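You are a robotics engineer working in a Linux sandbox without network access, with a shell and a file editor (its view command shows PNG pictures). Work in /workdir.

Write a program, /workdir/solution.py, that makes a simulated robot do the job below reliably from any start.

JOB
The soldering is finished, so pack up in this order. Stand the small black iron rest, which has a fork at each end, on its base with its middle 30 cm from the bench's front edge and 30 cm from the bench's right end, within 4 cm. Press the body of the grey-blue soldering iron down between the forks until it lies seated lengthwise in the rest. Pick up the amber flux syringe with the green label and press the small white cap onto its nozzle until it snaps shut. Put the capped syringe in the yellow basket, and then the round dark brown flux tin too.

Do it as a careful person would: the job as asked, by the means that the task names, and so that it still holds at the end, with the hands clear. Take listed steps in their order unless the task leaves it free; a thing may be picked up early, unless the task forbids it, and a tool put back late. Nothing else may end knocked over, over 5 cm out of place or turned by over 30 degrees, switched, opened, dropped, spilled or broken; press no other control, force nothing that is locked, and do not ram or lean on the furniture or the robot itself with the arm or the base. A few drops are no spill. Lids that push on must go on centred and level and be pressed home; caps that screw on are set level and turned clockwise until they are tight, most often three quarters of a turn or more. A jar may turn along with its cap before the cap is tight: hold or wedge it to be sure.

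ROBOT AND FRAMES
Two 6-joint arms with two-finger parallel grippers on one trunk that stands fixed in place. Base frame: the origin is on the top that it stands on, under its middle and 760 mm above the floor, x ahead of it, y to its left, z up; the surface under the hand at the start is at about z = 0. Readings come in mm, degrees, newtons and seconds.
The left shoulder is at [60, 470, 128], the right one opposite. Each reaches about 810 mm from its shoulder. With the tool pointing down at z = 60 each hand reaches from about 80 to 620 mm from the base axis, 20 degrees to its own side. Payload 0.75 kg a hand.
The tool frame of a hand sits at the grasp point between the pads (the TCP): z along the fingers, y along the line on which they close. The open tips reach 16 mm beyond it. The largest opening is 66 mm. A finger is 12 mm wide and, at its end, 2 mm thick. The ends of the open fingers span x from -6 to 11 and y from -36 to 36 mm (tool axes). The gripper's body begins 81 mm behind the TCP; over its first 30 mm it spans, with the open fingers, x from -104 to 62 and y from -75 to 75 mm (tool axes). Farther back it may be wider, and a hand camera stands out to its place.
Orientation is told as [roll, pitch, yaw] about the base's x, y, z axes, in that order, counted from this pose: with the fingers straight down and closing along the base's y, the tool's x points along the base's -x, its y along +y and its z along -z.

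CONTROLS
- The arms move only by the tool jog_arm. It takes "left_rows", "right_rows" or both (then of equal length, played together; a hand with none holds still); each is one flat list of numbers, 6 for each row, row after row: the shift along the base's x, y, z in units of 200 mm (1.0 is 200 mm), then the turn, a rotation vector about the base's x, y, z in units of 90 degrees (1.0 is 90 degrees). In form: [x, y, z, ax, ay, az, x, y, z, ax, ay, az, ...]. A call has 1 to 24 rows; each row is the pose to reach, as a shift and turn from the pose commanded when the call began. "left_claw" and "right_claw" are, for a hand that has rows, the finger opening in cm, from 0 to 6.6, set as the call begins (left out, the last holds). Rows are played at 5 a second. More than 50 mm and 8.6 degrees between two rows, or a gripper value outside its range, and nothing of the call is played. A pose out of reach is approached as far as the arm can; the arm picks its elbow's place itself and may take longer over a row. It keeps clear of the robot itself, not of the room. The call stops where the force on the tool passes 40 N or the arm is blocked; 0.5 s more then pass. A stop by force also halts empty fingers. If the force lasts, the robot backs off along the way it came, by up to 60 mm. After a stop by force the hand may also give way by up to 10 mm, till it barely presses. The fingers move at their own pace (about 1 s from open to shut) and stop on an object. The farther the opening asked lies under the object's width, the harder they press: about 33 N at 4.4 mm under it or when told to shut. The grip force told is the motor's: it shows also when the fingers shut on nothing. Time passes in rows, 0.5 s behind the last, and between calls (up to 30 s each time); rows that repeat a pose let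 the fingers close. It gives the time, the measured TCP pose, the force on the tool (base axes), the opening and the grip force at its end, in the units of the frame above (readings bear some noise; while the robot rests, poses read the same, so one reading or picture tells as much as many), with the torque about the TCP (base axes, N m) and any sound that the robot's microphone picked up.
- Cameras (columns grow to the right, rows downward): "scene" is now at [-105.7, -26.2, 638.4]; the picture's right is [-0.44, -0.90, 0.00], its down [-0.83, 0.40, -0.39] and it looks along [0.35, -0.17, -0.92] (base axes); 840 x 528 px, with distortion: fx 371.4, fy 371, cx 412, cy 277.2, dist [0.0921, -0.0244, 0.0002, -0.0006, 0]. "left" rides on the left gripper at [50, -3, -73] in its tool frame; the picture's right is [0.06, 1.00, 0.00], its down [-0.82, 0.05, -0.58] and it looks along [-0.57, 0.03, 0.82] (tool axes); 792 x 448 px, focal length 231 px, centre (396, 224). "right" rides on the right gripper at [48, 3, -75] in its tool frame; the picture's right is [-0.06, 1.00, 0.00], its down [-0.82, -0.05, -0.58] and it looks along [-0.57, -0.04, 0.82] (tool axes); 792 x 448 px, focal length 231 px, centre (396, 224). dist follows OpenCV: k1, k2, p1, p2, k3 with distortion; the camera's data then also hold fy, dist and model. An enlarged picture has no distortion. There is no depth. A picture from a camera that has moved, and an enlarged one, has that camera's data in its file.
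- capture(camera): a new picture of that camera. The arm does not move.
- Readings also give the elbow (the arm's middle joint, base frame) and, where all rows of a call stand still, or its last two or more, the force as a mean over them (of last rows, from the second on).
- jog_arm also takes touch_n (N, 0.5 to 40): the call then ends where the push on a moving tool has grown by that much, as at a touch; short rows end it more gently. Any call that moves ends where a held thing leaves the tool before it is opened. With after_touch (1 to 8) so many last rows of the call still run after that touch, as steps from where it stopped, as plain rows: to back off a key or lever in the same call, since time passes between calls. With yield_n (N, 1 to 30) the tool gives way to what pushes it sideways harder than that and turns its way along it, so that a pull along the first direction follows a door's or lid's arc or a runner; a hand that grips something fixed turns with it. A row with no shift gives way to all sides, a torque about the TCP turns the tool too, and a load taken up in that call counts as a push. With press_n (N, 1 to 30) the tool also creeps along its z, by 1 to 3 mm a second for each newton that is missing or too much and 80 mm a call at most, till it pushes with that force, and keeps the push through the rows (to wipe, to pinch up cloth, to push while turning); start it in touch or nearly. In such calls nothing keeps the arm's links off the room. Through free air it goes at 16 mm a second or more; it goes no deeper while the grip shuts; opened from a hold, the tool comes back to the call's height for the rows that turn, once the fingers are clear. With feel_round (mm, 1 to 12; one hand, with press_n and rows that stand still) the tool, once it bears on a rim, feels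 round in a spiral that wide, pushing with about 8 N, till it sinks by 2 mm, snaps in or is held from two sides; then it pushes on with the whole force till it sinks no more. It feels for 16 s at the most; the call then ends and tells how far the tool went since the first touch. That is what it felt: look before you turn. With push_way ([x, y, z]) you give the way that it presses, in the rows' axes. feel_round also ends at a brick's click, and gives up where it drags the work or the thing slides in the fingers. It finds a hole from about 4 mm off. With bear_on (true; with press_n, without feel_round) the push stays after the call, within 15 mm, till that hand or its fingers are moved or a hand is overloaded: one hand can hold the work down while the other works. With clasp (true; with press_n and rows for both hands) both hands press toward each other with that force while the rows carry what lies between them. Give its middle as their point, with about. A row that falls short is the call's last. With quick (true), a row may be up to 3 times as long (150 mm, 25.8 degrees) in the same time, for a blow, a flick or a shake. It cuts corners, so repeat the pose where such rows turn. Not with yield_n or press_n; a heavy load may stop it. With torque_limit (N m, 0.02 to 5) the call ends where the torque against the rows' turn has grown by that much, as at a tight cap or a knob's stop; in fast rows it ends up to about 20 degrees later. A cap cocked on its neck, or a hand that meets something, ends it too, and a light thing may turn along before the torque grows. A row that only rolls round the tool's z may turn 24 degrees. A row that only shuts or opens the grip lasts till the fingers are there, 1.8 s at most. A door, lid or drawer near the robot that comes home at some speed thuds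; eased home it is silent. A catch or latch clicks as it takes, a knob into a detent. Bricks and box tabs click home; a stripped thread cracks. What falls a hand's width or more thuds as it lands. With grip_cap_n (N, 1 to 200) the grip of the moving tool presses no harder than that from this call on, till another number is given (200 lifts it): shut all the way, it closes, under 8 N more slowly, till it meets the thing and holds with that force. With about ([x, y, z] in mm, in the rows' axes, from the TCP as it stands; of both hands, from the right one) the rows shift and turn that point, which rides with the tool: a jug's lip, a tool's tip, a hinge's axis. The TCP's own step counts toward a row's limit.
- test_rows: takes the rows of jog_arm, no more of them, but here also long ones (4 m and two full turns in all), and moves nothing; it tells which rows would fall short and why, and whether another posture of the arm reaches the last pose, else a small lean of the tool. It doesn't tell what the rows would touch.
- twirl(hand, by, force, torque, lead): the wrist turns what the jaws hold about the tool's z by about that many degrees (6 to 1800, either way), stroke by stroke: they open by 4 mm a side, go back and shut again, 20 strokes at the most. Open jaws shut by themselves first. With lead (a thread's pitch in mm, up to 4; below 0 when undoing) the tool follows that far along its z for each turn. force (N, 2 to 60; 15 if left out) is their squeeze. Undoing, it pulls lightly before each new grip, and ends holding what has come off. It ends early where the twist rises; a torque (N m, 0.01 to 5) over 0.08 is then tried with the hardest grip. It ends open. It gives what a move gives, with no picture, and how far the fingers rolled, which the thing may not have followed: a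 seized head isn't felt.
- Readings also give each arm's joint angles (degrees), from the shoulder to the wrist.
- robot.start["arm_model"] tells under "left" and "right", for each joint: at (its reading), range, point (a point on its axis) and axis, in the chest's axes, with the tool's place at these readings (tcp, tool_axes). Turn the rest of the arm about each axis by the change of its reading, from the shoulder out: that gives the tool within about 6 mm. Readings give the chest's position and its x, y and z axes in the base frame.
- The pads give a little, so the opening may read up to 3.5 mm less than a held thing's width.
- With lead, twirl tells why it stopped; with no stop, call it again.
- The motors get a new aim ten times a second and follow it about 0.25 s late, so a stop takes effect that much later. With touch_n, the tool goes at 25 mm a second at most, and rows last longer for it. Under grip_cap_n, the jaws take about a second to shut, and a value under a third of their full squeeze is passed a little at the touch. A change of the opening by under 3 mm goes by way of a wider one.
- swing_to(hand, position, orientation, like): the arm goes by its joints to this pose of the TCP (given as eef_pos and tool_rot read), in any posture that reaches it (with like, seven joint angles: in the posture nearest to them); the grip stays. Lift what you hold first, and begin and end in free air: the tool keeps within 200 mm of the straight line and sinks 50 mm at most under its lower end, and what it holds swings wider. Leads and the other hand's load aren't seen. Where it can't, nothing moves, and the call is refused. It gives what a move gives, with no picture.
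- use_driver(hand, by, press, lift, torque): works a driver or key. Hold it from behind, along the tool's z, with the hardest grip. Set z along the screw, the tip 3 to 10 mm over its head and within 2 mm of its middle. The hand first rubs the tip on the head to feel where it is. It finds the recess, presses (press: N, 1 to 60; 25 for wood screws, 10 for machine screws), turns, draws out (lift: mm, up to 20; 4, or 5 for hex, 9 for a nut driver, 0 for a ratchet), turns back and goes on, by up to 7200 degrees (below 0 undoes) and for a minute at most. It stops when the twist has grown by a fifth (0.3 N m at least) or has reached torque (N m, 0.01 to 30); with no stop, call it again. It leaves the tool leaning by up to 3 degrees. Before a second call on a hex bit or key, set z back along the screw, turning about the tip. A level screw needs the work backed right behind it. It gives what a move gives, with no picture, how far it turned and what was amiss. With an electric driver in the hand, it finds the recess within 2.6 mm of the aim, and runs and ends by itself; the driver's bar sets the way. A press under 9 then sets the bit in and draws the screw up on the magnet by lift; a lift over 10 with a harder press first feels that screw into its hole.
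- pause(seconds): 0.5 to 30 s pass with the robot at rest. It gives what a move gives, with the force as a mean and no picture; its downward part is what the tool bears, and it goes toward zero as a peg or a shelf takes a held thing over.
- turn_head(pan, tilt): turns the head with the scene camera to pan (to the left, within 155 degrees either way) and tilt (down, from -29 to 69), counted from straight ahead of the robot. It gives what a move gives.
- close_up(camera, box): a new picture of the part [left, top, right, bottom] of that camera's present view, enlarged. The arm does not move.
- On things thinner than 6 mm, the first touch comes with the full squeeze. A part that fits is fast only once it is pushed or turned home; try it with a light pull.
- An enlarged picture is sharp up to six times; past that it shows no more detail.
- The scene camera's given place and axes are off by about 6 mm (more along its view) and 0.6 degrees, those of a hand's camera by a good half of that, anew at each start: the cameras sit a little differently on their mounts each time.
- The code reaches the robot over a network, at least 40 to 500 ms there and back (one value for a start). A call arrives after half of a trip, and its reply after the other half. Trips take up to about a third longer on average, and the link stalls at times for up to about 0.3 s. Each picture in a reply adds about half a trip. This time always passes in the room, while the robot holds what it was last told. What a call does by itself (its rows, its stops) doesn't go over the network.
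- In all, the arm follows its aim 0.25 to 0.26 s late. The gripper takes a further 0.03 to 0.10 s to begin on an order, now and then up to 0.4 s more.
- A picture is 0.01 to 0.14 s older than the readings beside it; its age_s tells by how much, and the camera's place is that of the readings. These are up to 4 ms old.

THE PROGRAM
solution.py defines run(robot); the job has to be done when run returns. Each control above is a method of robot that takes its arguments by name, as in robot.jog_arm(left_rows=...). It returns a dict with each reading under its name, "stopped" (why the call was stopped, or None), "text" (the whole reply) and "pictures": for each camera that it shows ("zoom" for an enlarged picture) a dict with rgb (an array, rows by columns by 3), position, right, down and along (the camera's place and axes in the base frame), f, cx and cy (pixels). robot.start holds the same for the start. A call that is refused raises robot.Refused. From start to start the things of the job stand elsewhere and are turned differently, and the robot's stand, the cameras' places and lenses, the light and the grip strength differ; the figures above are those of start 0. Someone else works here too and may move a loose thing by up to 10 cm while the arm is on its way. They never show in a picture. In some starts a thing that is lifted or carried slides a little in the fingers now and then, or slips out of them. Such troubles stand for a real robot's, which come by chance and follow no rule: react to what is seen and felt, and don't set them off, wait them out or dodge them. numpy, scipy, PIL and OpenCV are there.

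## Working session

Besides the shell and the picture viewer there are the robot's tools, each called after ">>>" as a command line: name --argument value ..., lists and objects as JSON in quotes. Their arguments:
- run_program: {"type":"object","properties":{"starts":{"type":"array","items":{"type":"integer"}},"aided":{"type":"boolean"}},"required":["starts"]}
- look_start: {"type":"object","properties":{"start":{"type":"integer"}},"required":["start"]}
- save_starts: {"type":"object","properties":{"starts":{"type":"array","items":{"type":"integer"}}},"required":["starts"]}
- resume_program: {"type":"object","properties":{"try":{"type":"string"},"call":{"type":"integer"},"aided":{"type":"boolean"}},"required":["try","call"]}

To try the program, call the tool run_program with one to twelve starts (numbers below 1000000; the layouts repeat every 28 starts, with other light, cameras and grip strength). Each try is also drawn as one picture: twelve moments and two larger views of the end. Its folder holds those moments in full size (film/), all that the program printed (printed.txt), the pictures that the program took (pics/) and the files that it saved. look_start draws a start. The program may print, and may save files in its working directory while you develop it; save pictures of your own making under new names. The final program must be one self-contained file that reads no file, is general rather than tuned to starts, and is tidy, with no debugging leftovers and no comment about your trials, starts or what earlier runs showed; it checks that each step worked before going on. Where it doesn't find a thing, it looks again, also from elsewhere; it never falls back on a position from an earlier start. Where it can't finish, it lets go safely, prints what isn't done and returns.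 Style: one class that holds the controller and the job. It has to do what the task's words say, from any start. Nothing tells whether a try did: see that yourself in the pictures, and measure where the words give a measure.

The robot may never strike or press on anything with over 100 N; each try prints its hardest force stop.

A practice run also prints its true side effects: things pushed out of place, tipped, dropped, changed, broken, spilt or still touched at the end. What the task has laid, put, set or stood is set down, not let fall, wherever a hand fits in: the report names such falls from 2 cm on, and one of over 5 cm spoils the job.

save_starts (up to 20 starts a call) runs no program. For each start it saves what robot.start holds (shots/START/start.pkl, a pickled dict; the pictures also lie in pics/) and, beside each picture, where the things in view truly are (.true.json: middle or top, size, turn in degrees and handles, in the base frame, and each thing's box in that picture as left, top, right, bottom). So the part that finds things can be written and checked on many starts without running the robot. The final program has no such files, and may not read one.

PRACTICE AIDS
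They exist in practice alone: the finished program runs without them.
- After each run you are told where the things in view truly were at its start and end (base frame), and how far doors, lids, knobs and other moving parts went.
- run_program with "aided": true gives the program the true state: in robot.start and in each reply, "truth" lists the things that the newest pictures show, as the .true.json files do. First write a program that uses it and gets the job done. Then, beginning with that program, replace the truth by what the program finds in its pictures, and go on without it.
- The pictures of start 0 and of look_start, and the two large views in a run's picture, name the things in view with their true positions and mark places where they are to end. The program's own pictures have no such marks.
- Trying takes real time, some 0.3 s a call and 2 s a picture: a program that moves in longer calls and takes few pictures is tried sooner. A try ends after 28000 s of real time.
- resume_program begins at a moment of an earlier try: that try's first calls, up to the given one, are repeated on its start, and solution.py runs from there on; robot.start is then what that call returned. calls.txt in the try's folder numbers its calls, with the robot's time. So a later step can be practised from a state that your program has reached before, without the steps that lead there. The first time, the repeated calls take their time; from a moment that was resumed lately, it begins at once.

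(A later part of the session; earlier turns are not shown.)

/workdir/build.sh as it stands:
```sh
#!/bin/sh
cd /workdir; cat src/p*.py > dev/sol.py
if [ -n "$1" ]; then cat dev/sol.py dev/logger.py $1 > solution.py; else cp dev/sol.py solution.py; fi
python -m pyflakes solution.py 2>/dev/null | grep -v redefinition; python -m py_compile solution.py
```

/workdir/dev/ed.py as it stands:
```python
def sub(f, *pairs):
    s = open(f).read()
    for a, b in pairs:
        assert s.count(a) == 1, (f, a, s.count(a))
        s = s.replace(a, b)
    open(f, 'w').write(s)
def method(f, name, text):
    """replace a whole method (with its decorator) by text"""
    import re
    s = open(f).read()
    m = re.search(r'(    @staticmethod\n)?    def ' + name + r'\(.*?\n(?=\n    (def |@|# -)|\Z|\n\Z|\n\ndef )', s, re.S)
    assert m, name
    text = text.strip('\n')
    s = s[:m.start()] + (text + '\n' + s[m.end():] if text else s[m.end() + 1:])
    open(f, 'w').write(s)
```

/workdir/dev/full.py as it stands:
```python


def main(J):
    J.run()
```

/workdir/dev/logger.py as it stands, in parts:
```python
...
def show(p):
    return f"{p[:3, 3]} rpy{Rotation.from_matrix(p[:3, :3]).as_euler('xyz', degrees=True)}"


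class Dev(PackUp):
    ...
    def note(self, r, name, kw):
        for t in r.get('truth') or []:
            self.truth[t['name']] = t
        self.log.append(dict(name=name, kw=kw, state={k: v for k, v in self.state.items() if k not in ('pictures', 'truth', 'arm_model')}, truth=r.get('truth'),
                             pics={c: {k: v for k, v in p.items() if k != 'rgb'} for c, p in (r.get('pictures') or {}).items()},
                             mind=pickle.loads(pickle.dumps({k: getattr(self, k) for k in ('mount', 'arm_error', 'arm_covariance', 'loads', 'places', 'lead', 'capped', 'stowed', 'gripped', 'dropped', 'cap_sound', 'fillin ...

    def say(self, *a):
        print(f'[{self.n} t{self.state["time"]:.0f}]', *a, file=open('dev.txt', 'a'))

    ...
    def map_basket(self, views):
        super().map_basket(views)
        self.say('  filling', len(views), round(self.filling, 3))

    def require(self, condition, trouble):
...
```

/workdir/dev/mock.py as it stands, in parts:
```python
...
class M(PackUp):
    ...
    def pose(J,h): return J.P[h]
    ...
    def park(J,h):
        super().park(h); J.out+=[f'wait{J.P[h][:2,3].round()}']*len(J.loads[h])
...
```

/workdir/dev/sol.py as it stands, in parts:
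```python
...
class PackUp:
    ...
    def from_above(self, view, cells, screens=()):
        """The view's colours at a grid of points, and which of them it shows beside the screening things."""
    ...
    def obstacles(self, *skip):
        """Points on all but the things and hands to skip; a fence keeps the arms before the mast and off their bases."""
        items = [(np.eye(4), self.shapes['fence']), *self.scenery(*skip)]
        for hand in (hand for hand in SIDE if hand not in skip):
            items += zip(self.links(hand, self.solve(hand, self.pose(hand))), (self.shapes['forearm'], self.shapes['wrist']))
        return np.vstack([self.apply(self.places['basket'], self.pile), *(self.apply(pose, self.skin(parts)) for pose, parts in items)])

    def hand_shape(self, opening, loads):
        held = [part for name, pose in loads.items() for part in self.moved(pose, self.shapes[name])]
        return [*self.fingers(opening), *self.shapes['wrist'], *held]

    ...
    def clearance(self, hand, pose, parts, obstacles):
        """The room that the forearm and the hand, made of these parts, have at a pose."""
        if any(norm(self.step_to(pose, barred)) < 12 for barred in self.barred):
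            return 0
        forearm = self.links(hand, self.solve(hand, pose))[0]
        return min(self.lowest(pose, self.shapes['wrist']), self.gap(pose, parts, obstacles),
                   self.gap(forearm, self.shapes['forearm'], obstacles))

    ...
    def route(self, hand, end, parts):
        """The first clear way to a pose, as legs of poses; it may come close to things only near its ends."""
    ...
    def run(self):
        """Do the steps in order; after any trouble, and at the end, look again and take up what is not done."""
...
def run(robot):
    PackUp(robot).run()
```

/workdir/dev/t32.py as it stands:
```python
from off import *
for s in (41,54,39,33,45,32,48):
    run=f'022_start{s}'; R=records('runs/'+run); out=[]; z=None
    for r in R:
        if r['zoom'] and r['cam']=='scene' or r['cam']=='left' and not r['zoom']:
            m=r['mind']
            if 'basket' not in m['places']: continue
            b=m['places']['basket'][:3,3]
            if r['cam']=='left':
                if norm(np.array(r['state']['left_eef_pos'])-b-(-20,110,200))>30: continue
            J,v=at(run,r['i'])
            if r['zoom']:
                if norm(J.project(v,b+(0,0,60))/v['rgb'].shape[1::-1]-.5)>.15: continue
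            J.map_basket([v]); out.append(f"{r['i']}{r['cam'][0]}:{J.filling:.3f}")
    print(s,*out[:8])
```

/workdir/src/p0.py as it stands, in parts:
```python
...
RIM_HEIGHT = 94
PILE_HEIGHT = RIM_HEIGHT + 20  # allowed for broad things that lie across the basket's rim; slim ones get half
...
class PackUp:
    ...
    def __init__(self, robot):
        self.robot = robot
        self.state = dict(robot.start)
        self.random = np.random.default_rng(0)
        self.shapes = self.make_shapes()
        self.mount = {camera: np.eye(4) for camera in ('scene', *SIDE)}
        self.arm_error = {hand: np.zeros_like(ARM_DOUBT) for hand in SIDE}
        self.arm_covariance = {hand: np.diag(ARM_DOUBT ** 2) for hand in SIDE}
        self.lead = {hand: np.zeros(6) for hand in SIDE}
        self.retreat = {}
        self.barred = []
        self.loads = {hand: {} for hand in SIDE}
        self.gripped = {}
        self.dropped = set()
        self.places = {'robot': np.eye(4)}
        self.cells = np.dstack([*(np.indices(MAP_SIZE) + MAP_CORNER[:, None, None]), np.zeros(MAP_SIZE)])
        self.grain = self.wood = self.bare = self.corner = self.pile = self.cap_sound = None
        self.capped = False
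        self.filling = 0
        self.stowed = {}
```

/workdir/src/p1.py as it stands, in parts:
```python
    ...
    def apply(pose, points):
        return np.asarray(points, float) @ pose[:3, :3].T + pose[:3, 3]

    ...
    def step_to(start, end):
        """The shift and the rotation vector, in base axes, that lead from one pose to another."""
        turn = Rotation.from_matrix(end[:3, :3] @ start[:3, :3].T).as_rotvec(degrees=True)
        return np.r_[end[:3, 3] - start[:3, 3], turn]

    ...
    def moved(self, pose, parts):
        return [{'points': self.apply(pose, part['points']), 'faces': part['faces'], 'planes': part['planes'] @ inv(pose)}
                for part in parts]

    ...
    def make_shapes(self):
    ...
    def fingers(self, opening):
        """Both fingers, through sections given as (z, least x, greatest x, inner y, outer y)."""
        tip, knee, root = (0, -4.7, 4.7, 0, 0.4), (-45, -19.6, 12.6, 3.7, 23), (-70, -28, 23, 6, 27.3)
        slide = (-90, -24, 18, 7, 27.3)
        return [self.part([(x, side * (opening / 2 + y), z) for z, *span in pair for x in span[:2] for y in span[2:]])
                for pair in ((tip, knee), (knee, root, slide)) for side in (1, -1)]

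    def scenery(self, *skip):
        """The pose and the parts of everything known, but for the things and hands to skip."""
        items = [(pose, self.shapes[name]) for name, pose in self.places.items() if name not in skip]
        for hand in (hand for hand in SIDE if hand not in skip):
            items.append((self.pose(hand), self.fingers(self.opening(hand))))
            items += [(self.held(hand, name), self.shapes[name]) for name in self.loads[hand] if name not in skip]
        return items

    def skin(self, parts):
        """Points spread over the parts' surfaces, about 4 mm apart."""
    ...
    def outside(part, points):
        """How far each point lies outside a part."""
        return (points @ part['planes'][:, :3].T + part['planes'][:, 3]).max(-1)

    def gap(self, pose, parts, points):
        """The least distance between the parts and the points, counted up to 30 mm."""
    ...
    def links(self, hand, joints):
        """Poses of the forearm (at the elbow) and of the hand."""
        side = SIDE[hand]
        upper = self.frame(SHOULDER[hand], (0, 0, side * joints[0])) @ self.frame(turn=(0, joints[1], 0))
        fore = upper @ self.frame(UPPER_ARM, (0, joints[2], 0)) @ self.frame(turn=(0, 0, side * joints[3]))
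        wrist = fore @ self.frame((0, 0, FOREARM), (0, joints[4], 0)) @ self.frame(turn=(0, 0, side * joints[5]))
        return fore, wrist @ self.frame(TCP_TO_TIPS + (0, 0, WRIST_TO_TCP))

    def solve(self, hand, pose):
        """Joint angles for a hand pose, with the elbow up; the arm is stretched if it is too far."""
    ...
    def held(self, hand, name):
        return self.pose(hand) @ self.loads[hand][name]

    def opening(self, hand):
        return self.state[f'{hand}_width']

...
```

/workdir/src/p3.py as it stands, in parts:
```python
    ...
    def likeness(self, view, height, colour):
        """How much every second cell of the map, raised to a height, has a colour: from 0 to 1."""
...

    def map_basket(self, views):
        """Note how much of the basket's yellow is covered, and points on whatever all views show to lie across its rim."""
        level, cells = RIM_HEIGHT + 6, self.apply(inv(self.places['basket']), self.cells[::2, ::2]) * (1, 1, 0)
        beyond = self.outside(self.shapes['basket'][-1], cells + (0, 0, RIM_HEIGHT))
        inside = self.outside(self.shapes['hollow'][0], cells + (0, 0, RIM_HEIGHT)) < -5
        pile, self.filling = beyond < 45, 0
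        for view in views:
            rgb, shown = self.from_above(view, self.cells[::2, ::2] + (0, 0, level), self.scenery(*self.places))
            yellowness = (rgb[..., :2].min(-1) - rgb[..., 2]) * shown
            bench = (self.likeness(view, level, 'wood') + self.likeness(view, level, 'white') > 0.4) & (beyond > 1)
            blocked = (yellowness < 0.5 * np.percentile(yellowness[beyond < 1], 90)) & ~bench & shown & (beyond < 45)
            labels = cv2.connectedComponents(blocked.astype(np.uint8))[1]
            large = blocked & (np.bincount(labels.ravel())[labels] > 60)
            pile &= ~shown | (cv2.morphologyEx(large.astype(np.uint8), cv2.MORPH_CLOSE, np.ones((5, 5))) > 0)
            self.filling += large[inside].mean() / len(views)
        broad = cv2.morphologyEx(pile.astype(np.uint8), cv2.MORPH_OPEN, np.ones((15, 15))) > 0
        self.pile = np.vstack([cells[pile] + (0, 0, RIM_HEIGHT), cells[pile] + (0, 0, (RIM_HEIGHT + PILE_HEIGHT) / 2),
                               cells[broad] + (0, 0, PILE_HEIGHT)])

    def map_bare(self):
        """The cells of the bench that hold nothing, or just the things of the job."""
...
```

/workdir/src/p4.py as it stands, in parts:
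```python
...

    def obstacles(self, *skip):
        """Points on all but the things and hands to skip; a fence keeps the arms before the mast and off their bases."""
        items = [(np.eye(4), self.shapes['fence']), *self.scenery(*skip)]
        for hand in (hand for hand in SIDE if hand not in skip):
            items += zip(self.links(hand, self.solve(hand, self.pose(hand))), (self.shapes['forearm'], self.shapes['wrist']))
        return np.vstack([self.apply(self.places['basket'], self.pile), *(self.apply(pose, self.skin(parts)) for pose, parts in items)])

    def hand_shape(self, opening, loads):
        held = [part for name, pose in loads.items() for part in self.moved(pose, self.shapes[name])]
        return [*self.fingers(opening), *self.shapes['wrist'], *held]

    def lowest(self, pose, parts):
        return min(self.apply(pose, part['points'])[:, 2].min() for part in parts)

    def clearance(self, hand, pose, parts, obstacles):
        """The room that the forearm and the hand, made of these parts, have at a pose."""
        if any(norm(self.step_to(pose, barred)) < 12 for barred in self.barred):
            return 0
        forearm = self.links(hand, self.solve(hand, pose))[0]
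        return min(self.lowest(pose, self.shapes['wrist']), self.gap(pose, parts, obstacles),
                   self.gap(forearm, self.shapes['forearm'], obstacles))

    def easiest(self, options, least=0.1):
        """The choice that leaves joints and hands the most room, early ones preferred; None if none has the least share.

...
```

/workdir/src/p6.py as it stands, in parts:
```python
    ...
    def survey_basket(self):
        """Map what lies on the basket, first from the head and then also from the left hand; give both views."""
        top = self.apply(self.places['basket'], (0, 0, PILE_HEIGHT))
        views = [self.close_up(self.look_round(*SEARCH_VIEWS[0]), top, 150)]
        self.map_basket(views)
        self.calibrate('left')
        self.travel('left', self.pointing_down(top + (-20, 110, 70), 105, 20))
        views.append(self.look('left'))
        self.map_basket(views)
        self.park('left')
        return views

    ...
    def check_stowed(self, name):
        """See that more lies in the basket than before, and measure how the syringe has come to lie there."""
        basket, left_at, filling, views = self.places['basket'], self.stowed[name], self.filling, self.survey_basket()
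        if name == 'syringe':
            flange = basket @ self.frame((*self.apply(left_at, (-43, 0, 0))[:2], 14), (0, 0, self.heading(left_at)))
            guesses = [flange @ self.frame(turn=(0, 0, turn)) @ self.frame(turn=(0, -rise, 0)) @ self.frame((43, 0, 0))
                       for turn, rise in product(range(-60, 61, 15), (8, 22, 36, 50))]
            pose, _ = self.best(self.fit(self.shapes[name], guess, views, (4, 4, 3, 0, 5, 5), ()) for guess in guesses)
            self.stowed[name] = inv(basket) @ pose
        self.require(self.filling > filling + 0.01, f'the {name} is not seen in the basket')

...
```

```bash
cd /workdir && cat > dev/x.py <<'EOF'
from ed import *
method('src/p3.py','map_basket','''
    def map_basket(self, views):
        """Note points on whatever all views show to lie across the basket's rim; give the area of yellow in the last view."""
        level, cells = RIM_HEIGHT + 6, self.apply(inv(self.places['basket']), self.cells[::2, ::2]) * (1, 1, 0)
        beyond = self.outside(self.shapes['basket'][-1], cells + (0, 0, RIM_HEIGHT))
        pile = beyond < 45
        for view in views:
            rgb, shown = self.from_above(view, self.cells[::2, ::2] + (0, 0, level), self.scenery(*self.places))
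            yellowness = (rgb[..., :2].min(-1) - rgb[..., 2]) * shown * (beyond < 45)
            yellow = yellowness >= 0.5 * np.percentile(yellowness[beyond < 1], 90)
            bench = (self.likeness(view, level, 'wood') + self.likeness(view, level, 'white') > 0.4) & (beyond > 1)
            blocked = ~yellow & ~bench & shown & (beyond < 45)
            labels = cv2.connectedComponents(blocked.astype(np.uint8))[1]
            large = blocked & (np.bincount(labels.ravel())[labels] > 60)
            pile &= ~shown | (cv2.morphologyEx(large.astype(np.uint8), cv2.MORPH_CLOSE, np.ones((5, 5))) > 0)
        broad = cv2.morphologyEx(pile.astype(np.uint8), cv2.MORPH_OPEN, np.ones((15, 15))) > 0
        self.pile = np.vstack([cells[pile] + (0, 0, RIM_HEIGHT), cells[pile] + (0, 0, (RIM_HEIGHT + PILE_HEIGHT) / 2),
                               cells[broad] + (0, 0, PILE_HEIGHT)])
        return 4 * yellow.sum()
''')
sub('src/p0.py',("""        self.filling = 0
""",""),("self.pile = self.cap_sound","self.pile = self.yellow = self.cap_sound"))
sub('src/p6.py',("""        self.map_basket(views)
        self.calibrate""","""        self.yellow = self.map_basket(views)
        self.calibrate"""),
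("""        \"\"\"See that more lies in the basket than before, and measure how the syringe has come to lie there.\"\"\"
        basket, left_at, filling, views = self.places['basket'], self.stowed[name], self.filling, self.survey_basket()
""","""        \"\"\"See that more of the basket's inside is covered than before, and measure how the syringe has come to lie.\"\"\"
        self.park('left')
        basket, left_at, yellow, views = self.places['basket'], self.stowed[name], self.yellow, self.survey_basket()
"""),("self.filling > filling + 0.01","self.yellow < yellow - 150"))
sub('dev/logger.py',("'filling')","'yellow')"),("""        super().map_basket(views)
        self.say('  filling', len(views), round(self.filling, 3))
""","""        r = super().map_basket(views)
        self.say('  yellow', len(views), r, len(self.pile))
        return r
"""))
sub('dev/t32.py',("""J.map_basket([v]); out.append(f"{r['i']}{r['cam'][0]}:{J.filling:.3f}")""","""out.append(f"{r['i']}{r['cam'][0]}:{J.map_basket([v])}")"""))
EOF
python dev/x.py && ./build.sh dev/full.py && python dev/t32.py; OMP_NUM_THREADS=1 timeout 560 python dev/mock.py 2>&1 | cut -c1-150
```

```text
41 26s:18880 30l:13624 48s:18904 145s:18044 147l:12548 196s:18032
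54 26s:18552 30l:13420 150s:17868 152l:13192 203s:16692
39 26s:17512 30l:13720 48s:17536 169s:16696 171l:12900 250s:15260
33 26s:17596 30l:13644 188s:17124
45 26s:17748 30l:13724 176s:17396
32 26s:18916 30l:13444 142s:18304 144l:12512 192s:18060 226s:18024 261s:18092 295s:18076
48 26s:18152 30l:13488 163s:17252 165l:12412 212s:16248 246s:16196 280s:16196 314s:16168
0 [0 0] 30s R:rest z26 R:iron z49 R:cap z68 wait[ 190 -370] L:syringe/30 z121 z119 cap@[ 90 -145] ql[57 64 72 78] gap6 z134 R:tin(1.6,11) ROUTE right 
1 [0 0] 27s R:rest z28 R:iron z47 R:cap z68 wait[ 190 -370] L:syringe/30 z97 z139 cap@[ 65 -170] ql[70 70 53 80] gap6 ROUTE left 9 to [190 165 183] z1
2 [  0 -50] 25s R:rest z24 R:iron(2.6,11)/25 z22 R:iron z48 R:cap z62 wait[ 190 -370] L:syringe(0.9,27)/30 z57 z115 cap@[ 65 -220] ql[65 70 37 91] gap
3 [0 0] 24s R:rest z25 R:iron z48 R:cap z68 wait[ 190 -370] L:syringe/30 z121 z119 cap@[ 90 -145] ql[57 64 72 78] gap6 z134 R:tin z47 over@[ 21 -118 5
4 [0 0] 26s R:rest z22 R:iron ROUTE right 0 to [ 235 -212 50] z47 R:cap z68 wait[ 190 -370] L:syringe/30 z121 z119 cap@[ 90 -145] ql[57 64 72 78] gap6
5 [-100 -100] 57s R:rest z54 R:iron/19 z93 R:iron z47 R:syringe z24 @[ -10 -195]69 R:cap(2.6,14) z49 wait[-110 -345] L:syringe(1.1,13)/30 z131 z115 ca
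6 [0 0] 30s R:rest z29 R:iron ROUTE right -2 to [ 247 -213 50] z47 R:cap z68 wait[ 190 -370] L:syringe/30 z121 z119 cap@[ 90 -145] ql[57 64 72 78] gap
7 [0 0] 24s R:rest z24 R:iron z48 R:cap z68 wait[ 190 -370] L:syringe/30 z121 z119 cap@[ 90 -145] ql[57 64 72 78] gap6 z134 R:tin z72 over@[ 21 -118 5
8 [  0 -50] 31s R:rest ROUTE right 11 to [ 272 -258 28] z25 R:iron/19 z22 R:iron z48 R:cap z62 wait[ 190 -370] L:syringe(0.9,30)/30 z72 z115 cap@[ 40 
9 [0 0] 33s R:rest z24 R:iron ROUTE right 9 to [ 237 -211 50] z47 R:cap(1.0,16) z68 wait[ 190 -370] L:syringe/30 z121 z119 cap@[ 90 -145] ql[57 64 72 
10 [0 0] 36s R:rest z25 R:iron z48 R:cap z68 wait[ 190 -370] L:syringe/30 z121 z119 cap@[ 90 -145] ql[57 64 72 78] gap6 z134 R:tin/15 z92 over@[185 -6
11 [-100    0] 112s R:rest z26 R:iron ROUTE right 8 to [ 138 -210 50] z47 R:syringe z22 @[ 15 -195]69 R:cap(0.9,18) z57 wait[-110 -345] L:syringe/30 z
12 [0 0] 23s R:rest z26 R:iron z48 R:cap z68 wait[ 190 -370] L:syringe/30 z70 JOINT left 0.08 JOINT left 0.11 z119 cap@[ 65 -145] ql[61 65 69 77] gap6
13 [0 0] 76s R:rest z28 R:iron z49 R:cap z68 wait[ 190 -370] L:syringe/30 z121 z119 cap@[ 90 -145] ql[57 64 72 78] gap6 z134 R:tin(0.9,11) ROUTE right
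14 [  0 -50] 29s R:rest z26 R:iron(2.8,13)/28 ROUTE right 13 to [ 120 -337 54] ROUTE right 5 to [ 50 -275 31] z22 R:iron z48 R:cap z62 wait[ 190 -370]
15 [  0 -50] 22s R:rest z26 R:iron ROUTE right 0 to [ 238 -260 50] z47 R:cap z62 wait[ 190 -370] L:syringe(0.9,30)/30 z57 z115 cap@[ 65 -220] ql[65 70
16 [  0 -50] 32s R:rest z30 R:iron ROUTE right -1 to [ 242 -260 50] z213 R:cap ROUTE right 12 to [ 190 -370 24] z62 wait[ 190 -370] L:syringe(0.9,30)/
17 [-100 -100] 47s R:rest z33 R:iron ROUTE right 8 to [ 147 -312 50] z82 R:syringe z24 @[ -10 -195]69 R:cap z49 wait[-110 -345] L:syringe(1.1,13)/30 R
18 [0 0] 34s R:rest z26 R:iron/12 z22 R:iron z47 R:cap z68 wait[ 190 -370] L:syringe/30 z121 z119 cap@[ 90 -145] ql[57 64 72 78] gap6 z134 R:tin(1.2,7
19 [0 0] 23s R:rest z26 R:iron ROUTE right -2 to [ 236 -229 50] z47 R:cap z68 wait[ 190 -370] L:syringe/30 z121 z119 cap@[ 90 -145] ql[57 64 72 78] ga
20 [-50 -50] 26s R:rest z26 R:iron/19 ROUTE right -1 to [ -63 -288 28] z23 R:iron z47 R:cap z33 wait[ 215 -520] L:syringe(0.9,27)/30 z70 JOINT left 0.
21 [0 0] 25s R:rest z28 R:iron z48 R:cap z68 wait[ 190 -370] L:syringe/30 z121 z119 cap@[ 90 -145] ql[57 64 72 78] gap6 z134 R:tin(0.8,10) z97 over@[ 
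22 [0 0] 30s R:rest z27 R:iron z48 R:cap z68 wait[ 190 -370] L:syringe/30 z121 z119 cap@[ 90 -145] ql[57 64 72 78] gap6 z134 R:tin z119 over@[233 -93 
23 [  0 -50] 34s R:rest z26 R:iron/12 z22 R:iron z51 R:cap z62 wait[ 190 -370] L:syringe(0.9,30)/30 z98 z121 cap@[ 65 -220] ql[65 70 37 91] gap6 ROUTE
24 [  0 -50] 22s R:rest z23 R:iron/15 ROUTE right -3 to [ 234 -262 50] z47 R:cap z62 wait[ 190 -370] L:syringe(0.9,27)/30 z57 z115 cap@[ 65 -220] ql[6
25 [0 0] 37s R:rest z25 R:iron z90 R:cap z68 wait[ 190 -370] L:syringe/30 z100 z128 cap@[ 90 -145] ql[57 64 72 78] gap6 z138 R:tin/15 z73 over@[185 -6
26 [-50 -50] 26s R:rest z30 R:iron z47 R:cap z59 wait[ 215 -520] L:syringe(0.9,27)/30 z70 JOINT left 0.08 JOINT left 0.11 z115 cap@[ 15 -220] ql[68 72
27 [0 0] 22s R:rest z25 R:iron ROUTE right -0 to [ 237 -210 50] z47 R:cap z68 wait[ 190 -370] L:syringe/30 z121 z119 cap@[ 90 -145] ql[57 64 72 78] ga
```

```bash
cd /workdir && cat > dev/t33.py <<'EOF'
from mock import *
class N(M):
    def travel(J,h,p):
        if 'iron' in J.loads[h]:
            parts=J.hand_shape(J.opening(h),J.loads[h]); legs=J.route(h,p,parts); ob=J.obstacles(h)
            print('rest',show(J.places['rest']),'iron',show(J.held(h,'iron')), J.solve(h,J.pose(h)).round(), J.solve(h,p).round())
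            print([f'{J.clearance(h,q,parts,ob):.0f}' for l in legs for q in l])
            for n,pl in J.places.items(): print(n, round(J.gap(p,parts,J.apply(pl,J.skin(J.shapes[n])))),end='; ')
            print(); raise SystemExit
        super().travel(h,p)
for s in map(int,sys.argv[1:]):
    try: N(s).run()
    except SystemExit: pass
EOF
python dev/t33.py 4 6 16 | tr -d "'" | cut -c1-260
```

```text
rest [ 240. -220.   -1.] rpy[  0.   0. -57.] iron [  60.4 -267.2   30.5] rpy[  0.   0. -87.] [ 90. -18. 147.   0.  51.  -3.] [ 57.   0. 122.   0.  58. -66.]
[0, 0, 7, 19, 19, 22, 27, 18, 19, 20, 20]
robot 30; basket 30; syringe 30; tin 30; cap 30; rest 20; 
rest [ 240. -220.   -1.] rpy[   0.   -0. -138.] iron [ 110.  -273.2   30.5] rpy[  0.   0. -90.] [ 75. -18. 147.   0.  51. -15.] [ 54.   1. 121.  -0.  58.  12.]
[-2, -0, 3, 16, 21, 14, 16, 18, 19, 20, 20]
robot 30; basket 30; syringe 30; tin 30; cap 30; rest 20; 
rest [ 240. -270.   -1.] rpy[   0.    0. -104.] iron [  23.8 -272.1   30.5] rpy[  0.   0. -76.] [100. -18. 147.   0.  51.  -4.] [ 49.  -6. 129.   0.  56. -27.]
[-1, -0, 2, 7, 27, 25, 30, 30, 30, 30, 30, 30, 30, 30, 30, 30, 30, 30, 30, 30, 30, 30, 30, 30, 30, 30, 30, 30, 30, 30, 30, 30, 30, 30, 28, 21, 20]
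robot 30; basket 30; syringe 30; tin 30; cap 30; rest 20; 
```

```bash
cd /workdir && cat > dev/x.py <<'EOF'
from ed import *
method('src/p4.py','obstacles','''
    def obstacles(self, *skip):
        """Points on all but the things and hands to skip."""
        items = self.scenery(*skip)
        for hand in (hand for hand in SIDE if hand not in skip):
            items += zip(self.links(hand, self.solve(hand, self.pose(hand))), (self.shapes['forearm'], self.shapes['wrist']))
        return np.vstack([self.apply(self.places['basket'], self.pile), *(self.apply(pose, self.skin(parts)) for pose, parts in items)])
''')
method('src/p4.py','hand_shape','''
    def hand_shape(self, opening, loads):
        held = [{**part, 'held': True} for name, pose in loads.items() for part in self.moved(pose, self.shapes[name])]
        return [*self.fingers(opening), *self.shapes['wrist'], *held]
''')
method('src/p4.py','clearance','''
    def clearance(self, hand, pose, parts, obstacles):
        """The room that a forearm and its hand have at a pose; a fence keeps them before the mast and off the arms' bases."""
        if any(norm(self.step_to(pose, barred)) < 12 for barred in self.barred):
            return 0
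        elbow = self.links(hand, self.solve(hand, pose))[0]
        return min(self.lowest(pose, self.shapes['wrist']), self.gap(pose, parts, obstacles),
                   self.gap(pose, [part for part in parts if 'held' not in part], self.fence),
                   *(self.gap(elbow, self.shapes['forearm'], points) for points in (obstacles, self.fence)))
''')
sub('src/p0.py',("""        self.shapes = self.make_shapes()
""","""        self.shapes = self.make_shapes()
        self.fence = self.skin(self.shapes['fence'])
"""))
EOF
python dev/x.py && ./build.sh dev/full.py && OMP_NUM_THREADS=1 timeout 560 python dev/mock.py 4 6 16 20 14 5 24 17 2>&1 | cut -c1-100
```

```text
4 [0 0] 26s R:rest z22 R:iron ROUTE right 10 to [ 235 -212 50] z47 R:cap z68 wait[ 190 -370] L:syrin
6 [0 0] 28s R:rest z29 R:iron z53 R:cap z68 wait[ 190 -370] L:syringe/30 z121 z119 cap@[ 90 -145] ql
16 [  0 -50] 25s R:rest z30 R:iron ROUTE right 9 to [ 242 -260 50] z47 R:cap z62 wait[ 190 -370] L:s
20 [-50 -50] 29s R:rest z26 R:iron/19 ROUTE right 13 to [ -63 -288 28] z23 R:iron z47 R:cap z33 wait
14 [  0 -50] 32s R:rest z26 R:iron(2.8,13)/28 ROUTE right 13 to [ 120 -337 54] z22 R:iron z48 R:cap 
5 [-100 -100] 36s R:rest z49 R:iron/19 z22 R:iron z47 R:syringe z24 @[ -10 -195]69 R:cap z49 wait[-1
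24 [  0 -50] 20s R:rest z23 R:iron/15 z47 R:cap z62 wait[ 190 -370] L:syringe(0.9,27)/30 z57 z115 ca
17 [-100 -100] 36s R:rest z32 R:iron z72 R:syringe z24 @[ -10 -195]69 R:cap(2.6,14) z49 wait[-110 -3
```

>>> run_program --starts '[39,41,42,5,29,31,34,35,37,38,44,46]' --aided true

```text
start 39: the program ran to its end; ended at 630 s after 284 calls; force stops 0; side effects: none; picture: runs/023_start39/film.png
truly, at the start (base frame, mm): soldering iron rest middle [207.0, -134.0, 14.0], turned -77.0 degrees; cordless soldering iron middle [-69.0, -308.0, 9.0], turned -62.0 degrees; iron rest top [208.0, -140.0, 18.0], turned -77.0 degrees; flux syringe middle [21.0, -166.0, 9.0], turned -81.0 degrees; yellow basket middle [175.0, 120.0, 47.0], turned -90.0 degrees; yellow precision screwdriver middle [371.0, 465.0, 10.0], turned -156.0 degrees; green precision screwdriver middle [375.0, 421.0, 10.0], turned -6.0 degrees; silver SIM tray middle [412.0, 437.0, 3.0], turned -134.0 degrees; blue repair mat middle [399.0, 473.0, 5.0], turned -90.0 degrees; black SIM tray middle [361.0, 480.0, 3.0], turned 118.0 degrees; microphone piece middle [392.0, 430.0, 3.0], turned 68.0 degrees; volume key middle [417.0, 508.0, 3.0], turned 86.0 degrees; shield plate middle [426.0, 422.0, 3.0], turned 107.0 degrees; key flex strip middle [437.0, 423.0, 4.0], turned -17.0 degrees; power bank button middle [264.0, -395.0, 19.0], slid to -0.0 (shut 0.0, open 2.0); small steel clip middle [419.0, 407.0, 4.0], turned 133.0 degrees
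truly, at the end (base frame, mm): soldering iron rest middle [140.0, -221.0, 14.0], turned -78.0 degrees; repair bench top [194.0, 117.0, 0.0], turned -90.0 degrees; cordless soldering iron middle [143.0, -231.0, 27.0], turned -77.0 degrees; iron rest top [142.0, -227.0, 18.0], turned -78.0 degrees; flux syringe middle [169.0, 154.0, 12.0], turned -108.0 degrees; yellow basket middle [175.0, 120.0, 47.0], turned -90.0 degrees; burnt flux tin middle [164.0, 208.0, 35.0], turned -149.0 degrees; power bank button middle [264.0, -395.0, 19.0], slid to -0.0 (shut 0.0, open 2.0); long tweezers middle [196.0, 196.0, 98.0], turned -88.0 degrees; charging board middle [180.0, -370.0, 3.0], turned -90.0 degrees; red opened phone middle [160.0, 300.0, 4.0], turned 0.0 degrees; charger power button middle [327.0, -282.0, 25.0], slid to -0.0 (shut 0.0, open 2.0); yellow tester screwdriver middle [308.0, 471.0, 9.0], turned 40.0 degrees; wireless power bank middle [345.0, -370.0, 9.0], turned -90.0 degrees; green precision screwdriver middle [375.0, 421.0, 10.0], turned -6.0 degrees; dark grey phone middle [370.0, 334.0, 9.0], turned 13.0 degrees
truly, parts that move: power bank button slides from 0 (shut) to 2 (open) mm: -0 at the start, -0 to -0 on the way, -0 at the end; hot plate dial turns from -50 (shut) to 50 (open) degrees: -50 at the start, -50 to -50 on the way, -50 at the end; charger power button slides from 0 (shut) to 2 (open) mm: -0 at the start, -0 to -0 on the way, -0 at the end; charger lid turns from 0 (shut) to 105 (open) degrees: -0 at the start, -0 to -0 on the way, -0 at the end; soldering iron power button slides from 0 (shut) to 2 (open) mm: -0 at the start, -0 to -0 on the way, -0 at the end; hot plate power button slides from 0 (shut) to 2 (open) mm: -0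 at the start, -0 to -0 on the way, -0 at the end; left phone screw turns from 0 (shut) to 1080 (open) degrees: 1080 at the start, 1080 to 1080 on the way, 1080 at the end
Looking again, because the load of the right hand has slipped

start 41: the program ran to its end; ended at 494 s after 243 calls; force stops 0; side effects: none; picture: runs/023_start41/film.png
truly, at the start (base frame, mm): soldering iron rest middle [346.0, -102.0, 14.0], turned 15.0 degrees; repair bench top [294.0, 117.0, 0.0], turned -90.0 degrees; cordless soldering iron middle [21.0, -273.0, 9.0], turned -47.0 degrees; iron rest top [352.0, -100.0, 18.0], turned 15.0 degrees; flux syringe middle [121.0, -166.0, 9.0], turned -81.0 degrees; yellow basket middle [275.0, 120.0, 47.0], turned -90.0 degrees; burnt flux tin middle [56.0, 81.0, 5.0], turned -177.0 degrees; power bank button middle [364.0, -395.0, 19.0], slid to -0.0 (shut 0.0, open 2.0); yellow tester screwdriver middle [408.0, 471.0, 9.0], turned 40.0 degrees; green precision screwdriver middle [475.0, 421.0, 10.0], turned -6.0 degrees; charger power button middle [427.0, -282.0, 25.0], slid to -0.0 (shut 0.0, open 2.0); yellow precision screwdriver middle [471.0, 465.0, 10.0], turned -156.0 degrees; black SIM tray middle [461.0, 480.0, 3.0], turned 118.0 degrees; wireless power bank middle [445.0, -370.0, 9.0], turned -90.0 degrees; charging board middle [280.0, -370.0, 3.0], turned -90.0 degrees; thin grey flex strip middle [470.0, 400.0, 3.0], turned -16.0 degrees
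truly, at the end (base frame, mm): soldering iron rest middle [237.0, -222.0, 14.0], turned 13.0 degrees; repair bench top [294.0, 117.0, 0.0], turned -90.0 degrees; cordless soldering iron middle [248.0, -220.0, 27.0], turned 14.0 degrees; iron rest top [242.0, -221.0, 18.0], turned 13.0 degrees; flux syringe middle [272.0, 168.0, 25.0], turned 129.0 degrees; yellow basket middle [274.0, 120.0, 47.0], turned -90.0 degrees; burnt flux tin middle [286.0, 189.0, 30.0], turned -31.0 degrees; red opened phone middle [260.0, 300.0, 4.0], turned 0.0 degrees; charging board middle [280.0, -370.0, 3.0], turned -90.0 degrees; soldering iron power button middle [182.0, -236.0, 36.0], slid to -0.0 (shut 0.0, open 2.0); long tweezers middle [294.0, 196.0, 98.0], turned -92.0 degrees; syringe cap middle [242.0, 204.0, 40.0], turned -140.0 degrees; yellow tester screwdriver middle [408.0, 471.0, 9.0], turned 40.0 degrees; dark rubber block middle [276.0, 115.0, 101.0], turned -87.0 degrees; blue pry tool middle [255.0, 144.0, 9.0], turned -90.0 degrees; charger power button middle [427.0, -282.0, 25.0], slid to -0.0 (shut 0.0, open 2.0)
truly, parts that move: power bank button slides from 0 (shut) to 2 (open) mm: -0 at the start, -0 to -0 on the way, -0 at the end; charger power button slides from 0 (shut) to 2 (open) mm: -0 at the start, -0 to -0 on the way, -0 at the end; charger lid turns from 0 (shut) to 105 (open) degrees: -0 at the start, -0 to -0 on the way, -0 at the end; soldering iron power button slides from 0 (shut) to 2 (open) mm: -0 at the start, -0 to -0 on the way, -0 at the end; hot plate dial turns from -50 (shut) to 50 (open) degrees: -50 at the start, -50 to -50 on the way, -50 at the end; hot plate power button slides from 0 (shut) to 2 (open) mm: -0 at the start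, -0 to -0 on the way, -0 at the end; left phone screw turns from 0 (shut) to 1080 (open) degrees: 1080 at the start, 1080 to 1080 on the way, 1080 at the end
Looking again, because the right arm was stopped: stopped in row 10 (right hand): the held thing left the tool; the commanded pose is now the measured one

start 42: the program ran to its end; ended at 657 s after 300 calls; force stops 0; side effects: none; picture: runs/023_start42/film.png
truly, at the start (base frame, mm): soldering iron rest middle [343.0, -214.0, 14.0], turned -179.0 degrees; cordless soldering iron middle [80.0, -343.0, 9.0], turned -172.0 degrees; iron rest top [337.0, -214.0, 18.0], turned -179.0 degrees; flux syringe middle [121.0, -216.0, 9.0], turned -81.0 degrees; yellow basket middle [275.0, 70.0, 47.0], turned -90.0 degrees; burnt flux tin middle [100.0, 39.0, 5.0], turned -4.0 degrees; power bank button middle [364.0, -445.0, 19.0], slid to -0.0 (shut 0.0, open 2.0); yellow tester screwdriver middle [408.0, 421.0, 9.0], turned 40.0 degrees; charger power button middle [427.0, -332.0, 25.0], slid to -0.0 (shut 0.0, open 2.0); blue rear housing middle [426.0, 540.0, 10.0], turned 48.0 degrees; yellow precision screwdriver middle [471.0, 415.0, 10.0], turned -156.0 degrees; black SIM tray middle [461.0, 430.0, 3.0], turned 118.0 degrees; green precision screwdriver middle [475.0, 371.0, 10.0], turned -6.0 degrees; charging board middle [280.0, -420.0, 3.0], turned -90.0 degrees; black and silver mid-frame middle [500.0, 519.0, 5.0], turned -26.0 degrees; wireless power bank middle [445.0, -420.0, 9.0], turned -90.0 degrees
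truly, at the end (base frame, mm): soldering iron rest middle [238.0, -269.0, 14.0], turned -160.0 degrees; repair bench top [294.0, 67.0, 0.0], turned -90.0 degrees; cordless soldering iron middle [225.0, -272.0, 27.0], turned -160.0 degrees; iron rest top [232.0, -271.0, 18.0], turned -160.0 degrees; flux syringe middle [268.0, 97.0, 16.0], turned -127.0 degrees; yellow basket middle [272.0, 71.0, 47.0], turned -88.0 degrees; burnt flux tin middle [262.0, 118.0, 26.0], turned 88.0 degrees; soldering iron power button middle [288.0, -249.0, 36.0], slid to -0.0 (shut 0.0, open 2.0); charging board middle [280.0, -420.0, 3.0], turned -90.0 degrees; red opened phone middle [260.0, 250.0, 4.0], turned 0.0 degrees; power bank button middle [364.0, -445.0, 19.0], slid to -0.0 (shut 0.0, open 2.0); yellow tester screwdriver middle [408.0, 421.0, 9.0], turned 40.0 degrees; long tweezers middle [289.0, 147.0, 98.0], turned -90.0 degrees; charger power button middle [427.0, -332.0, 25.0], slid to -0.0 (shut 0.0, open 2.0); wireless power bank middle [445.0, -420.0, 9.0], turned -90.0 degrees; green precision screwdriver middle [475.0, 371.0, 10.0], turned -6.0 degrees
truly, parts that move: power bank button slides from 0 (shut) to 2 (open) mm: -0 at the start, -0 to -0 on the way, -0 at the end; charger power button slides from 0 (shut) to 2 (open) mm: -0 at the start, -0 to -0 on the way, -0 at the end; charger lid turns from 0 (shut) to 105 (open) degrees: -0 at the start, -0 to -0 on the way, -0 at the end; soldering iron power button slides from 0 (shut) to 2 (open) mm: -0 at the start, -0 to -0 on the way, -0 at the end; hot plate dial turns from -50 (shut) to 50 (open) degrees: -50 at the start, -50 to -50 on the way, -50 at the end; hot plate power button slides from 0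 (shut) to 2 (open) mm: -0 at the start, -0 to -0 on the way, -0 at the end
Looking again, because the right arm was stopped: stopped in row 10 (right hand): the held thing left the tool; the commanded pose is now the measured one
Looking again, because the rest is not where it was
Looking again, because the right arm was stopped: stopped in row 8 (right hand): the held thing left the tool; the commanded pose is now the measured one
Looking again, because the tin is not seen in the basket

start 5: the program ran to its end; ended at 615 s after 277 calls; force stops 0; side effects: none; picture: runs/023_start5/film.png
truly, at the start (base frame, mm): soldering iron rest middle [230.0, -236.0, 14.0], turned 88.0 degrees; repair bench top [194.0, 17.0, 0.0], turned -90.0 degrees; cordless soldering iron middle [-85.0, -354.0, 9.0], turned 14.0 degrees; iron rest top [230.0, -230.0, 18.0], turned 88.0 degrees; flux syringe middle [21.0, -266.0, 9.0], turned -81.0 degrees; yellow basket middle [175.0, 20.0, 47.0], turned -90.0 degrees; burnt flux tin middle [-93.0, -105.0, 5.0], turned 144.0 degrees; battery charger plug middle [540.0, -430.0, 110.0], turned -90.0 degrees; charger power button middle [327.0, -382.0, 25.0], slid to -0.0 (shut 0.0, open 2.0); charger lid middle [386.0, -349.0, 33.0], turned to -0.0 degrees (shut 0.0, open 105.0); wireless power bank middle [345.0, -470.0, 9.0], turned -90.0 degrees; power bank button middle [264.0, -495.0, 19.0], slid to -0.0 (shut 0.0, open 2.0); battery charger middle [375.0, -350.0, 14.0], turned -90.0 degrees; blue rear housing middle [326.0, 490.0, 10.0], turned 48.0 degrees; battery charger cord middle [502.0, -414.0, 23.0]; screen hot plate plug middle [540.0, -260.0, 110.0], turned -90.0 degrees
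truly, at the end (base frame, mm): soldering iron rest middle [138.0, -306.0, 14.0], turned 118.0 degrees; repair bench top [194.0, 17.0, 0.0], turned -90.0 degrees; cordless soldering iron middle [135.0, -301.0, 27.0], turned 118.0 degrees; iron rest top [135.0, -301.0, 18.0], turned 118.0 degrees; flux syringe middle [171.0, 49.0, 20.0], turned -141.0 degrees; yellow basket middle [174.0, 20.0, 47.0], turned -90.0 degrees; burnt flux tin middle [182.0, 87.0, 22.0], turned 166.0 degrees; soldering iron power button middle [166.0, -361.0, 36.0], slid to -0.0 (shut 0.0, open 2.0); yellow tester screwdriver middle [308.0, 371.0, 9.0], turned 40.0 degrees; charger power button middle [327.0, -382.0, 25.0], slid to -0.0 (shut 0.0, open 2.0); power bank button middle [264.0, -495.0, 19.0], slid to -0.0 (shut 0.0, open 2.0); charger lid middle [386.0, -349.0, 33.0], turned to -0.0 degrees (shut 0.0, open 105.0); green precision screwdriver middle [375.0, 321.0, 10.0], turned -6.0 degrees; charging board middle [180.0, -470.0, 3.0], turned -90.0 degrees; black SIM tray middle [361.0, 380.0, 3.0], turned 118.0 degrees; battery charger middle [375.0, -350.0, 14.0], turned -90.0 degrees
truly, parts that move: charger power button slides from 0 (shut) to 2 (open) mm: -0 at the start, -0 to -0 on the way, -0 at the end; charger lid turns from 0 (shut) to 105 (open) degrees: -0 at the start, -0 to -0 on the way, -0 at the end; power bank button slides from 0 (shut) to 2 (open) mm: -0 at the start, -0 to -0 on the way, -0 at the end; hot plate dial turns from -50 (shut) to 50 (open) degrees: -50 at the start, -50 to -50 on the way, -50 at the end; hot plate power button slides from 0 (shut) to 2 (open) mm: -0 at the start, -0 to -0 on the way, -0 at the end; soldering iron power button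 slides from 0 (shut) to 2 (open) mm: -0 at the start, -0 to -0 on the way, -0 at the end
Looking again, because there is no room for the tin in the basket

start 29: the program ran to its end; ended at 210 s after 182 calls; force stops 0; side effects: none; picture: runs/023_start29/film.png
truly, at the start (base frame, mm): soldering iron rest middle [346.0, -103.0, 14.0], turned -140.0 degrees; cordless soldering iron middle [81.0, -290.0, 9.0], turned -41.0 degrees; iron rest top [341.0, -107.0, 18.0], turned -140.0 degrees; flux syringe middle [121.0, -166.0, 9.0], turned -81.0 degrees; yellow basket middle [275.0, 120.0, 47.0], turned -90.0 degrees; burnt flux tin middle [188.0, -50.0, 5.0], turned 168.0 degrees; power bank button middle [364.0, -395.0, 19.0], slid to -0.0 (shut 0.0, open 2.0); yellow tester screwdriver middle [408.0, 471.0, 9.0], turned 40.0 degrees; green precision screwdriver middle [475.0, 421.0, 10.0], turned -6.0 degrees; yellow precision screwdriver middle [471.0, 465.0, 10.0], turned -156.0 degrees; black SIM tray middle [461.0, 480.0, 3.0], turned 118.0 degrees; charging board middle [280.0, -370.0, 3.0], turned -90.0 degrees; thin grey flex strip middle [470.0, 400.0, 3.0], turned -16.0 degrees; blue rear housing middle [426.0, 590.0, 10.0], turned 48.0 degrees; silver SIM tray middle [512.0, 437.0, 3.0], turned -134.0 degrees; wireless power bank middle [445.0, -370.0, 9.0], turned -90.0 degrees
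truly, at the end (base frame, mm): soldering iron rest middle [237.0, -222.0, 14.0], turned -140.0 degrees; repair bench top [294.0, 117.0, 0.0], turned -90.0 degrees; cordless soldering iron middle [124.0, -379.0, 9.0], turned -52.0 degrees; iron rest top [232.0, -226.0, 18.0], turned -140.0 degrees; flux syringe middle [121.0, -166.0, 9.0], turned -81.0 degrees; yellow basket middle [275.0, 120.0, 47.0], turned -90.0 degrees; burnt flux tin middle [188.0, -50.0, 5.0], turned 168.0 degrees; red opened phone middle [260.0, 300.0, 4.0], turned 0.0 degrees; charging board middle [280.0, -370.0, 3.0], turned -90.0 degrees; long tweezers middle [294.0, 196.0, 98.0], turned -92.0 degrees; power bank button middle [364.0, -395.0, 19.0], slid to -0.0 (shut 0.0, open 2.0); soldering iron power button middle [83.0, -326.0, 18.0], slid to -0.0 (shut 0.0, open 2.0); dark rubber block middle [276.0, 116.0, 101.0], turned -87.0 degrees; yellow tester screwdriver middle [408.0, 471.0, 9.0], turned 40.0 degrees; blue pry tool middle [255.0, 144.0, 9.0], turned -90.0 degrees; charger power button middle [427.0, -282.0, 25.0], slid to -0.0 (shut 0.0, open 2.0)
truly, parts that move: power bank button slides from 0 (shut) to 2 (open) mm: -0 at the start, -0 to -0 on the way, -0 at the end; charger power button slides from 0 (shut) to 2 (open) mm: -0 at the start, -0 to -0 on the way, -0 at the end; left phone screw turns from 0 (shut) to 1080 (open) degrees: 1080 at the start, 1080 to 1080 on the way, 1080 at the end; soldering iron power button slides from 0 (shut) to 2 (open) mm: -0 at the start, -0 to -0 on the way, -0 at the end; hot plate dial turns from -50 (shut) to 50 (open) degrees: -50 at the start, -50 to -50 on the way, -50 at the end
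Looking again, because the iron is not where it was
Looking again, because the load of the right hand has slipped
Looking again, because there is no way to take the iron
Looking again, because there is no way to take the iron
Looking again, because there is no way to take the iron
Looking again, because there is no way to take the iron
Looking again, because there is no way to take the iron
Looking again, because there is no way to take the iron
Looking again, because there is no way to take the iron
Looking again, because there is no way to take the iron
Not done: seating the iron, capping the syringe, stowing the syringe, stowing the tin

start 31: the program ran to its end; ended at 504 s after 215 calls; force stops 0; side effects: none; picture: runs/023_start31/film.png
truly, at the start (base frame, mm): soldering iron rest middle [317.0, -145.0, 14.0], turned -31.0 degrees; repair bench top [294.0, 118.0, 0.0], turned -90.0 degrees; cordless soldering iron middle [26.0, -193.0, 9.0], turned 94.0 degrees; iron rest top [322.0, -148.0, 18.0], turned -31.0 degrees; flux syringe middle [121.0, -166.0, 9.0], turned -81.0 degrees; yellow basket middle [274.0, 120.0, 47.0], turned -90.0 degrees; burnt flux tin middle [113.0, -42.0, 5.0], turned -107.0 degrees; yellow tester screwdriver middle [408.0, 471.0, 9.0], turned 40.0 degrees; green precision screwdriver middle [475.0, 421.0, 10.0], turned -6.0 degrees; black SIM tray middle [461.0, 480.0, 3.0], turned 118.0 degrees; blue rear housing middle [426.0, 590.0, 10.0], turned 48.0 degrees; long tweezers middle [294.0, 196.0, 98.0], turned -92.0 degrees; red opened phone middle [260.0, 300.0, 4.0], turned 0.0 degrees; yellow precision screwdriver middle [471.0, 465.0, 10.0], turned -156.0 degrees; thin grey flex strip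 middle [470.0, 400.0, 3.0], turned -16.0 degrees; charging board middle [280.0, -370.0, 3.0], turned -90.0 degrees
truly, at the end (base frame, mm): soldering iron rest middle [243.0, -223.0, 14.0], turned -31.0 degrees; repair bench top [294.0, 118.0, 0.0], turned -90.0 degrees; cordless soldering iron middle [251.0, -229.0, 27.0], turned -31.0 degrees; iron rest top [248.0, -226.0, 18.0], turned -31.0 degrees; flux syringe middle [270.0, 153.0, 37.0], turned 173.0 degrees; yellow basket middle [275.0, 120.0, 47.0], turned -90.0 degrees; burnt flux tin middle [278.0, 183.0, 8.0], turned -55.0 degrees; red opened phone middle [260.0, 300.0, 4.0], turned 0.0 degrees; charging board middle [280.0, -370.0, 3.0], turned -90.0 degrees; long tweezers middle [294.0, 196.0, 98.0], turned -92.0 degrees; soldering iron power button middle [193.0, -194.0, 36.0], slid to -0.0 (shut 0.0, open 2.0); syringe cap middle [232.0, 158.0, 68.0], turned -96.0 degrees; yellow tester screwdriver middle [408.0, 471.0, 9.0], turned 40.0 degrees; dark rubber block middle [276.0, 116.0, 101.0], turned -87.0 degrees; blue pry tool middle [250.0, 142.0, 9.0], turned -84.0 degrees; charger power button middle [427.0, -282.0, 25.0], slid to -0.0 (shut 0.0, open 2.0)
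truly, parts that move: power bank button slides from 0 (shut) to 2 (open) mm: -0 at the start, -0 to -0 on the way, -0 at the end; soldering iron power button slides from 0 (shut) to 2 (open) mm: -0 at the start, -0 to -0 on the way, -0 at the end; hot plate dial turns from -50 (shut) to 50 (open) degrees: -50 at the start, -50 to -50 on the way, -50 at the end; charger power button slides from 0 (shut) to 2 (open) mm: -0 at the start, -0 to -0 on the way, -0 at the end; charger lid turns from 0 (shut) to 105 (open) degrees: -0 at the start, -0 to -0 on the way, -0 at the end; hot plate power button slides from 0 (shut) to 2 (open) mm: -0 at the start, -0 to -0 on the way, -0 at the end

start 34: the program ran to its end; ended at 462 s after 215 calls; force stops 0; side effects: none; picture: runs/023_start34/film.png
truly, at the start (base frame, mm): soldering iron rest middle [365.0, -101.0, 14.0], turned -138.0 degrees; cordless soldering iron middle [110.0, -303.0, 9.0], turned -90.0 degrees; iron rest top [361.0, -105.0, 18.0], turned -138.0 degrees; flux syringe middle [121.0, -166.0, 9.0], turned -81.0 degrees; yellow basket middle [275.0, 120.0, 47.0], turned -90.0 degrees; burnt flux tin middle [146.0, -30.0, 5.0], turned -56.0 degrees; yellow tester screwdriver middle [408.0, 471.0, 9.0], turned 40.0 degrees; green precision screwdriver middle [475.0, 421.0, 10.0], turned -6.0 degrees; yellow precision screwdriver middle [471.0, 465.0, 10.0], turned -156.0 degrees; black SIM tray middle [461.0, 480.0, 3.0], turned 118.0 degrees; power bank button middle [364.0, -395.0, 19.0], slid to -0.0 (shut 0.0, open 2.0); charger power button middle [427.0, -282.0, 25.0], slid to -0.0 (shut 0.0, open 2.0); charging board middle [280.0, -370.0, 3.0], turned -90.0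 degrees; thin grey flex strip middle [470.0, 400.0, 3.0], turned -16.0 degrees; blue rear housing middle [426.0, 590.0, 10.0], turned 48.0 degrees; silver SIM tray middle [512.0, 437.0, 3.0], turned -134.0 degrees
truly, at the end (base frame, mm): soldering iron rest middle [239.0, -222.0, 14.0], turned -138.0 degrees; repair bench top [294.0, 117.0, 0.0], turned -90.0 degrees; cordless soldering iron middle [230.0, -231.0, 27.0], turned -138.0 degrees; iron rest top [234.0, -226.0, 18.0], turned -138.0 degrees; flux syringe middle [270.0, 147.0, 36.0], turned -167.0 degrees; yellow basket middle [275.0, 120.0, 47.0], turned -90.0 degrees; burnt flux tin middle [281.0, 186.0, 30.0], turned 35.0 degrees; red opened phone middle [260.0, 300.0, 4.0], turned 0.0 degrees; charging board middle [280.0, -370.0, 3.0], turned -90.0 degrees; long tweezers middle [294.0, 196.0, 98.0], turned -92.0 degrees; soldering iron power button middle [281.0, -186.0, 36.0], slid to -0.0 (shut 0.0, open 2.0); syringe cap middle [232.0, 136.0, 66.0], turned -75.0 degrees; yellow tester screwdriver middle [408.0, 471.0, 9.0], turned 40.0 degrees; dark rubber block middle [276.0, 116.0, 101.0], turned -87.0 degrees; blue pry tool middle [255.0, 144.0, 9.0], turned -90.0 degrees; charger power button middle [427.0, -282.0, 25.0], slid to -0.0 (shut 0.0, open 2.0)
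truly, parts that move: power bank button slides from 0 (shut) to 2 (open) mm: -0 at the start, -0 to -0 on the way, -0 at the end; charger power button slides from 0 (shut) to 2 (open) mm: -0 at the start, -0 to -0 on the way, -0 at the end; soldering iron power button slides from 0 (shut) to 2 (open) mm: -0 at the start, -0 to -0 on the way, -0 at the end; hot plate dial turns from -50 (shut) to 50 (open) degrees: -50 at the start, -50 to -50 on the way, -50 at the end; hot plate power button slides from 0 (shut) to 2 (open) mm: -0 at the start, -0 to -0 on the way, -0 at the end; charger lid turns from 0 (shut) to 105 (open) degrees: -0 at the start, -0 to -0 on the way, -0 at the end

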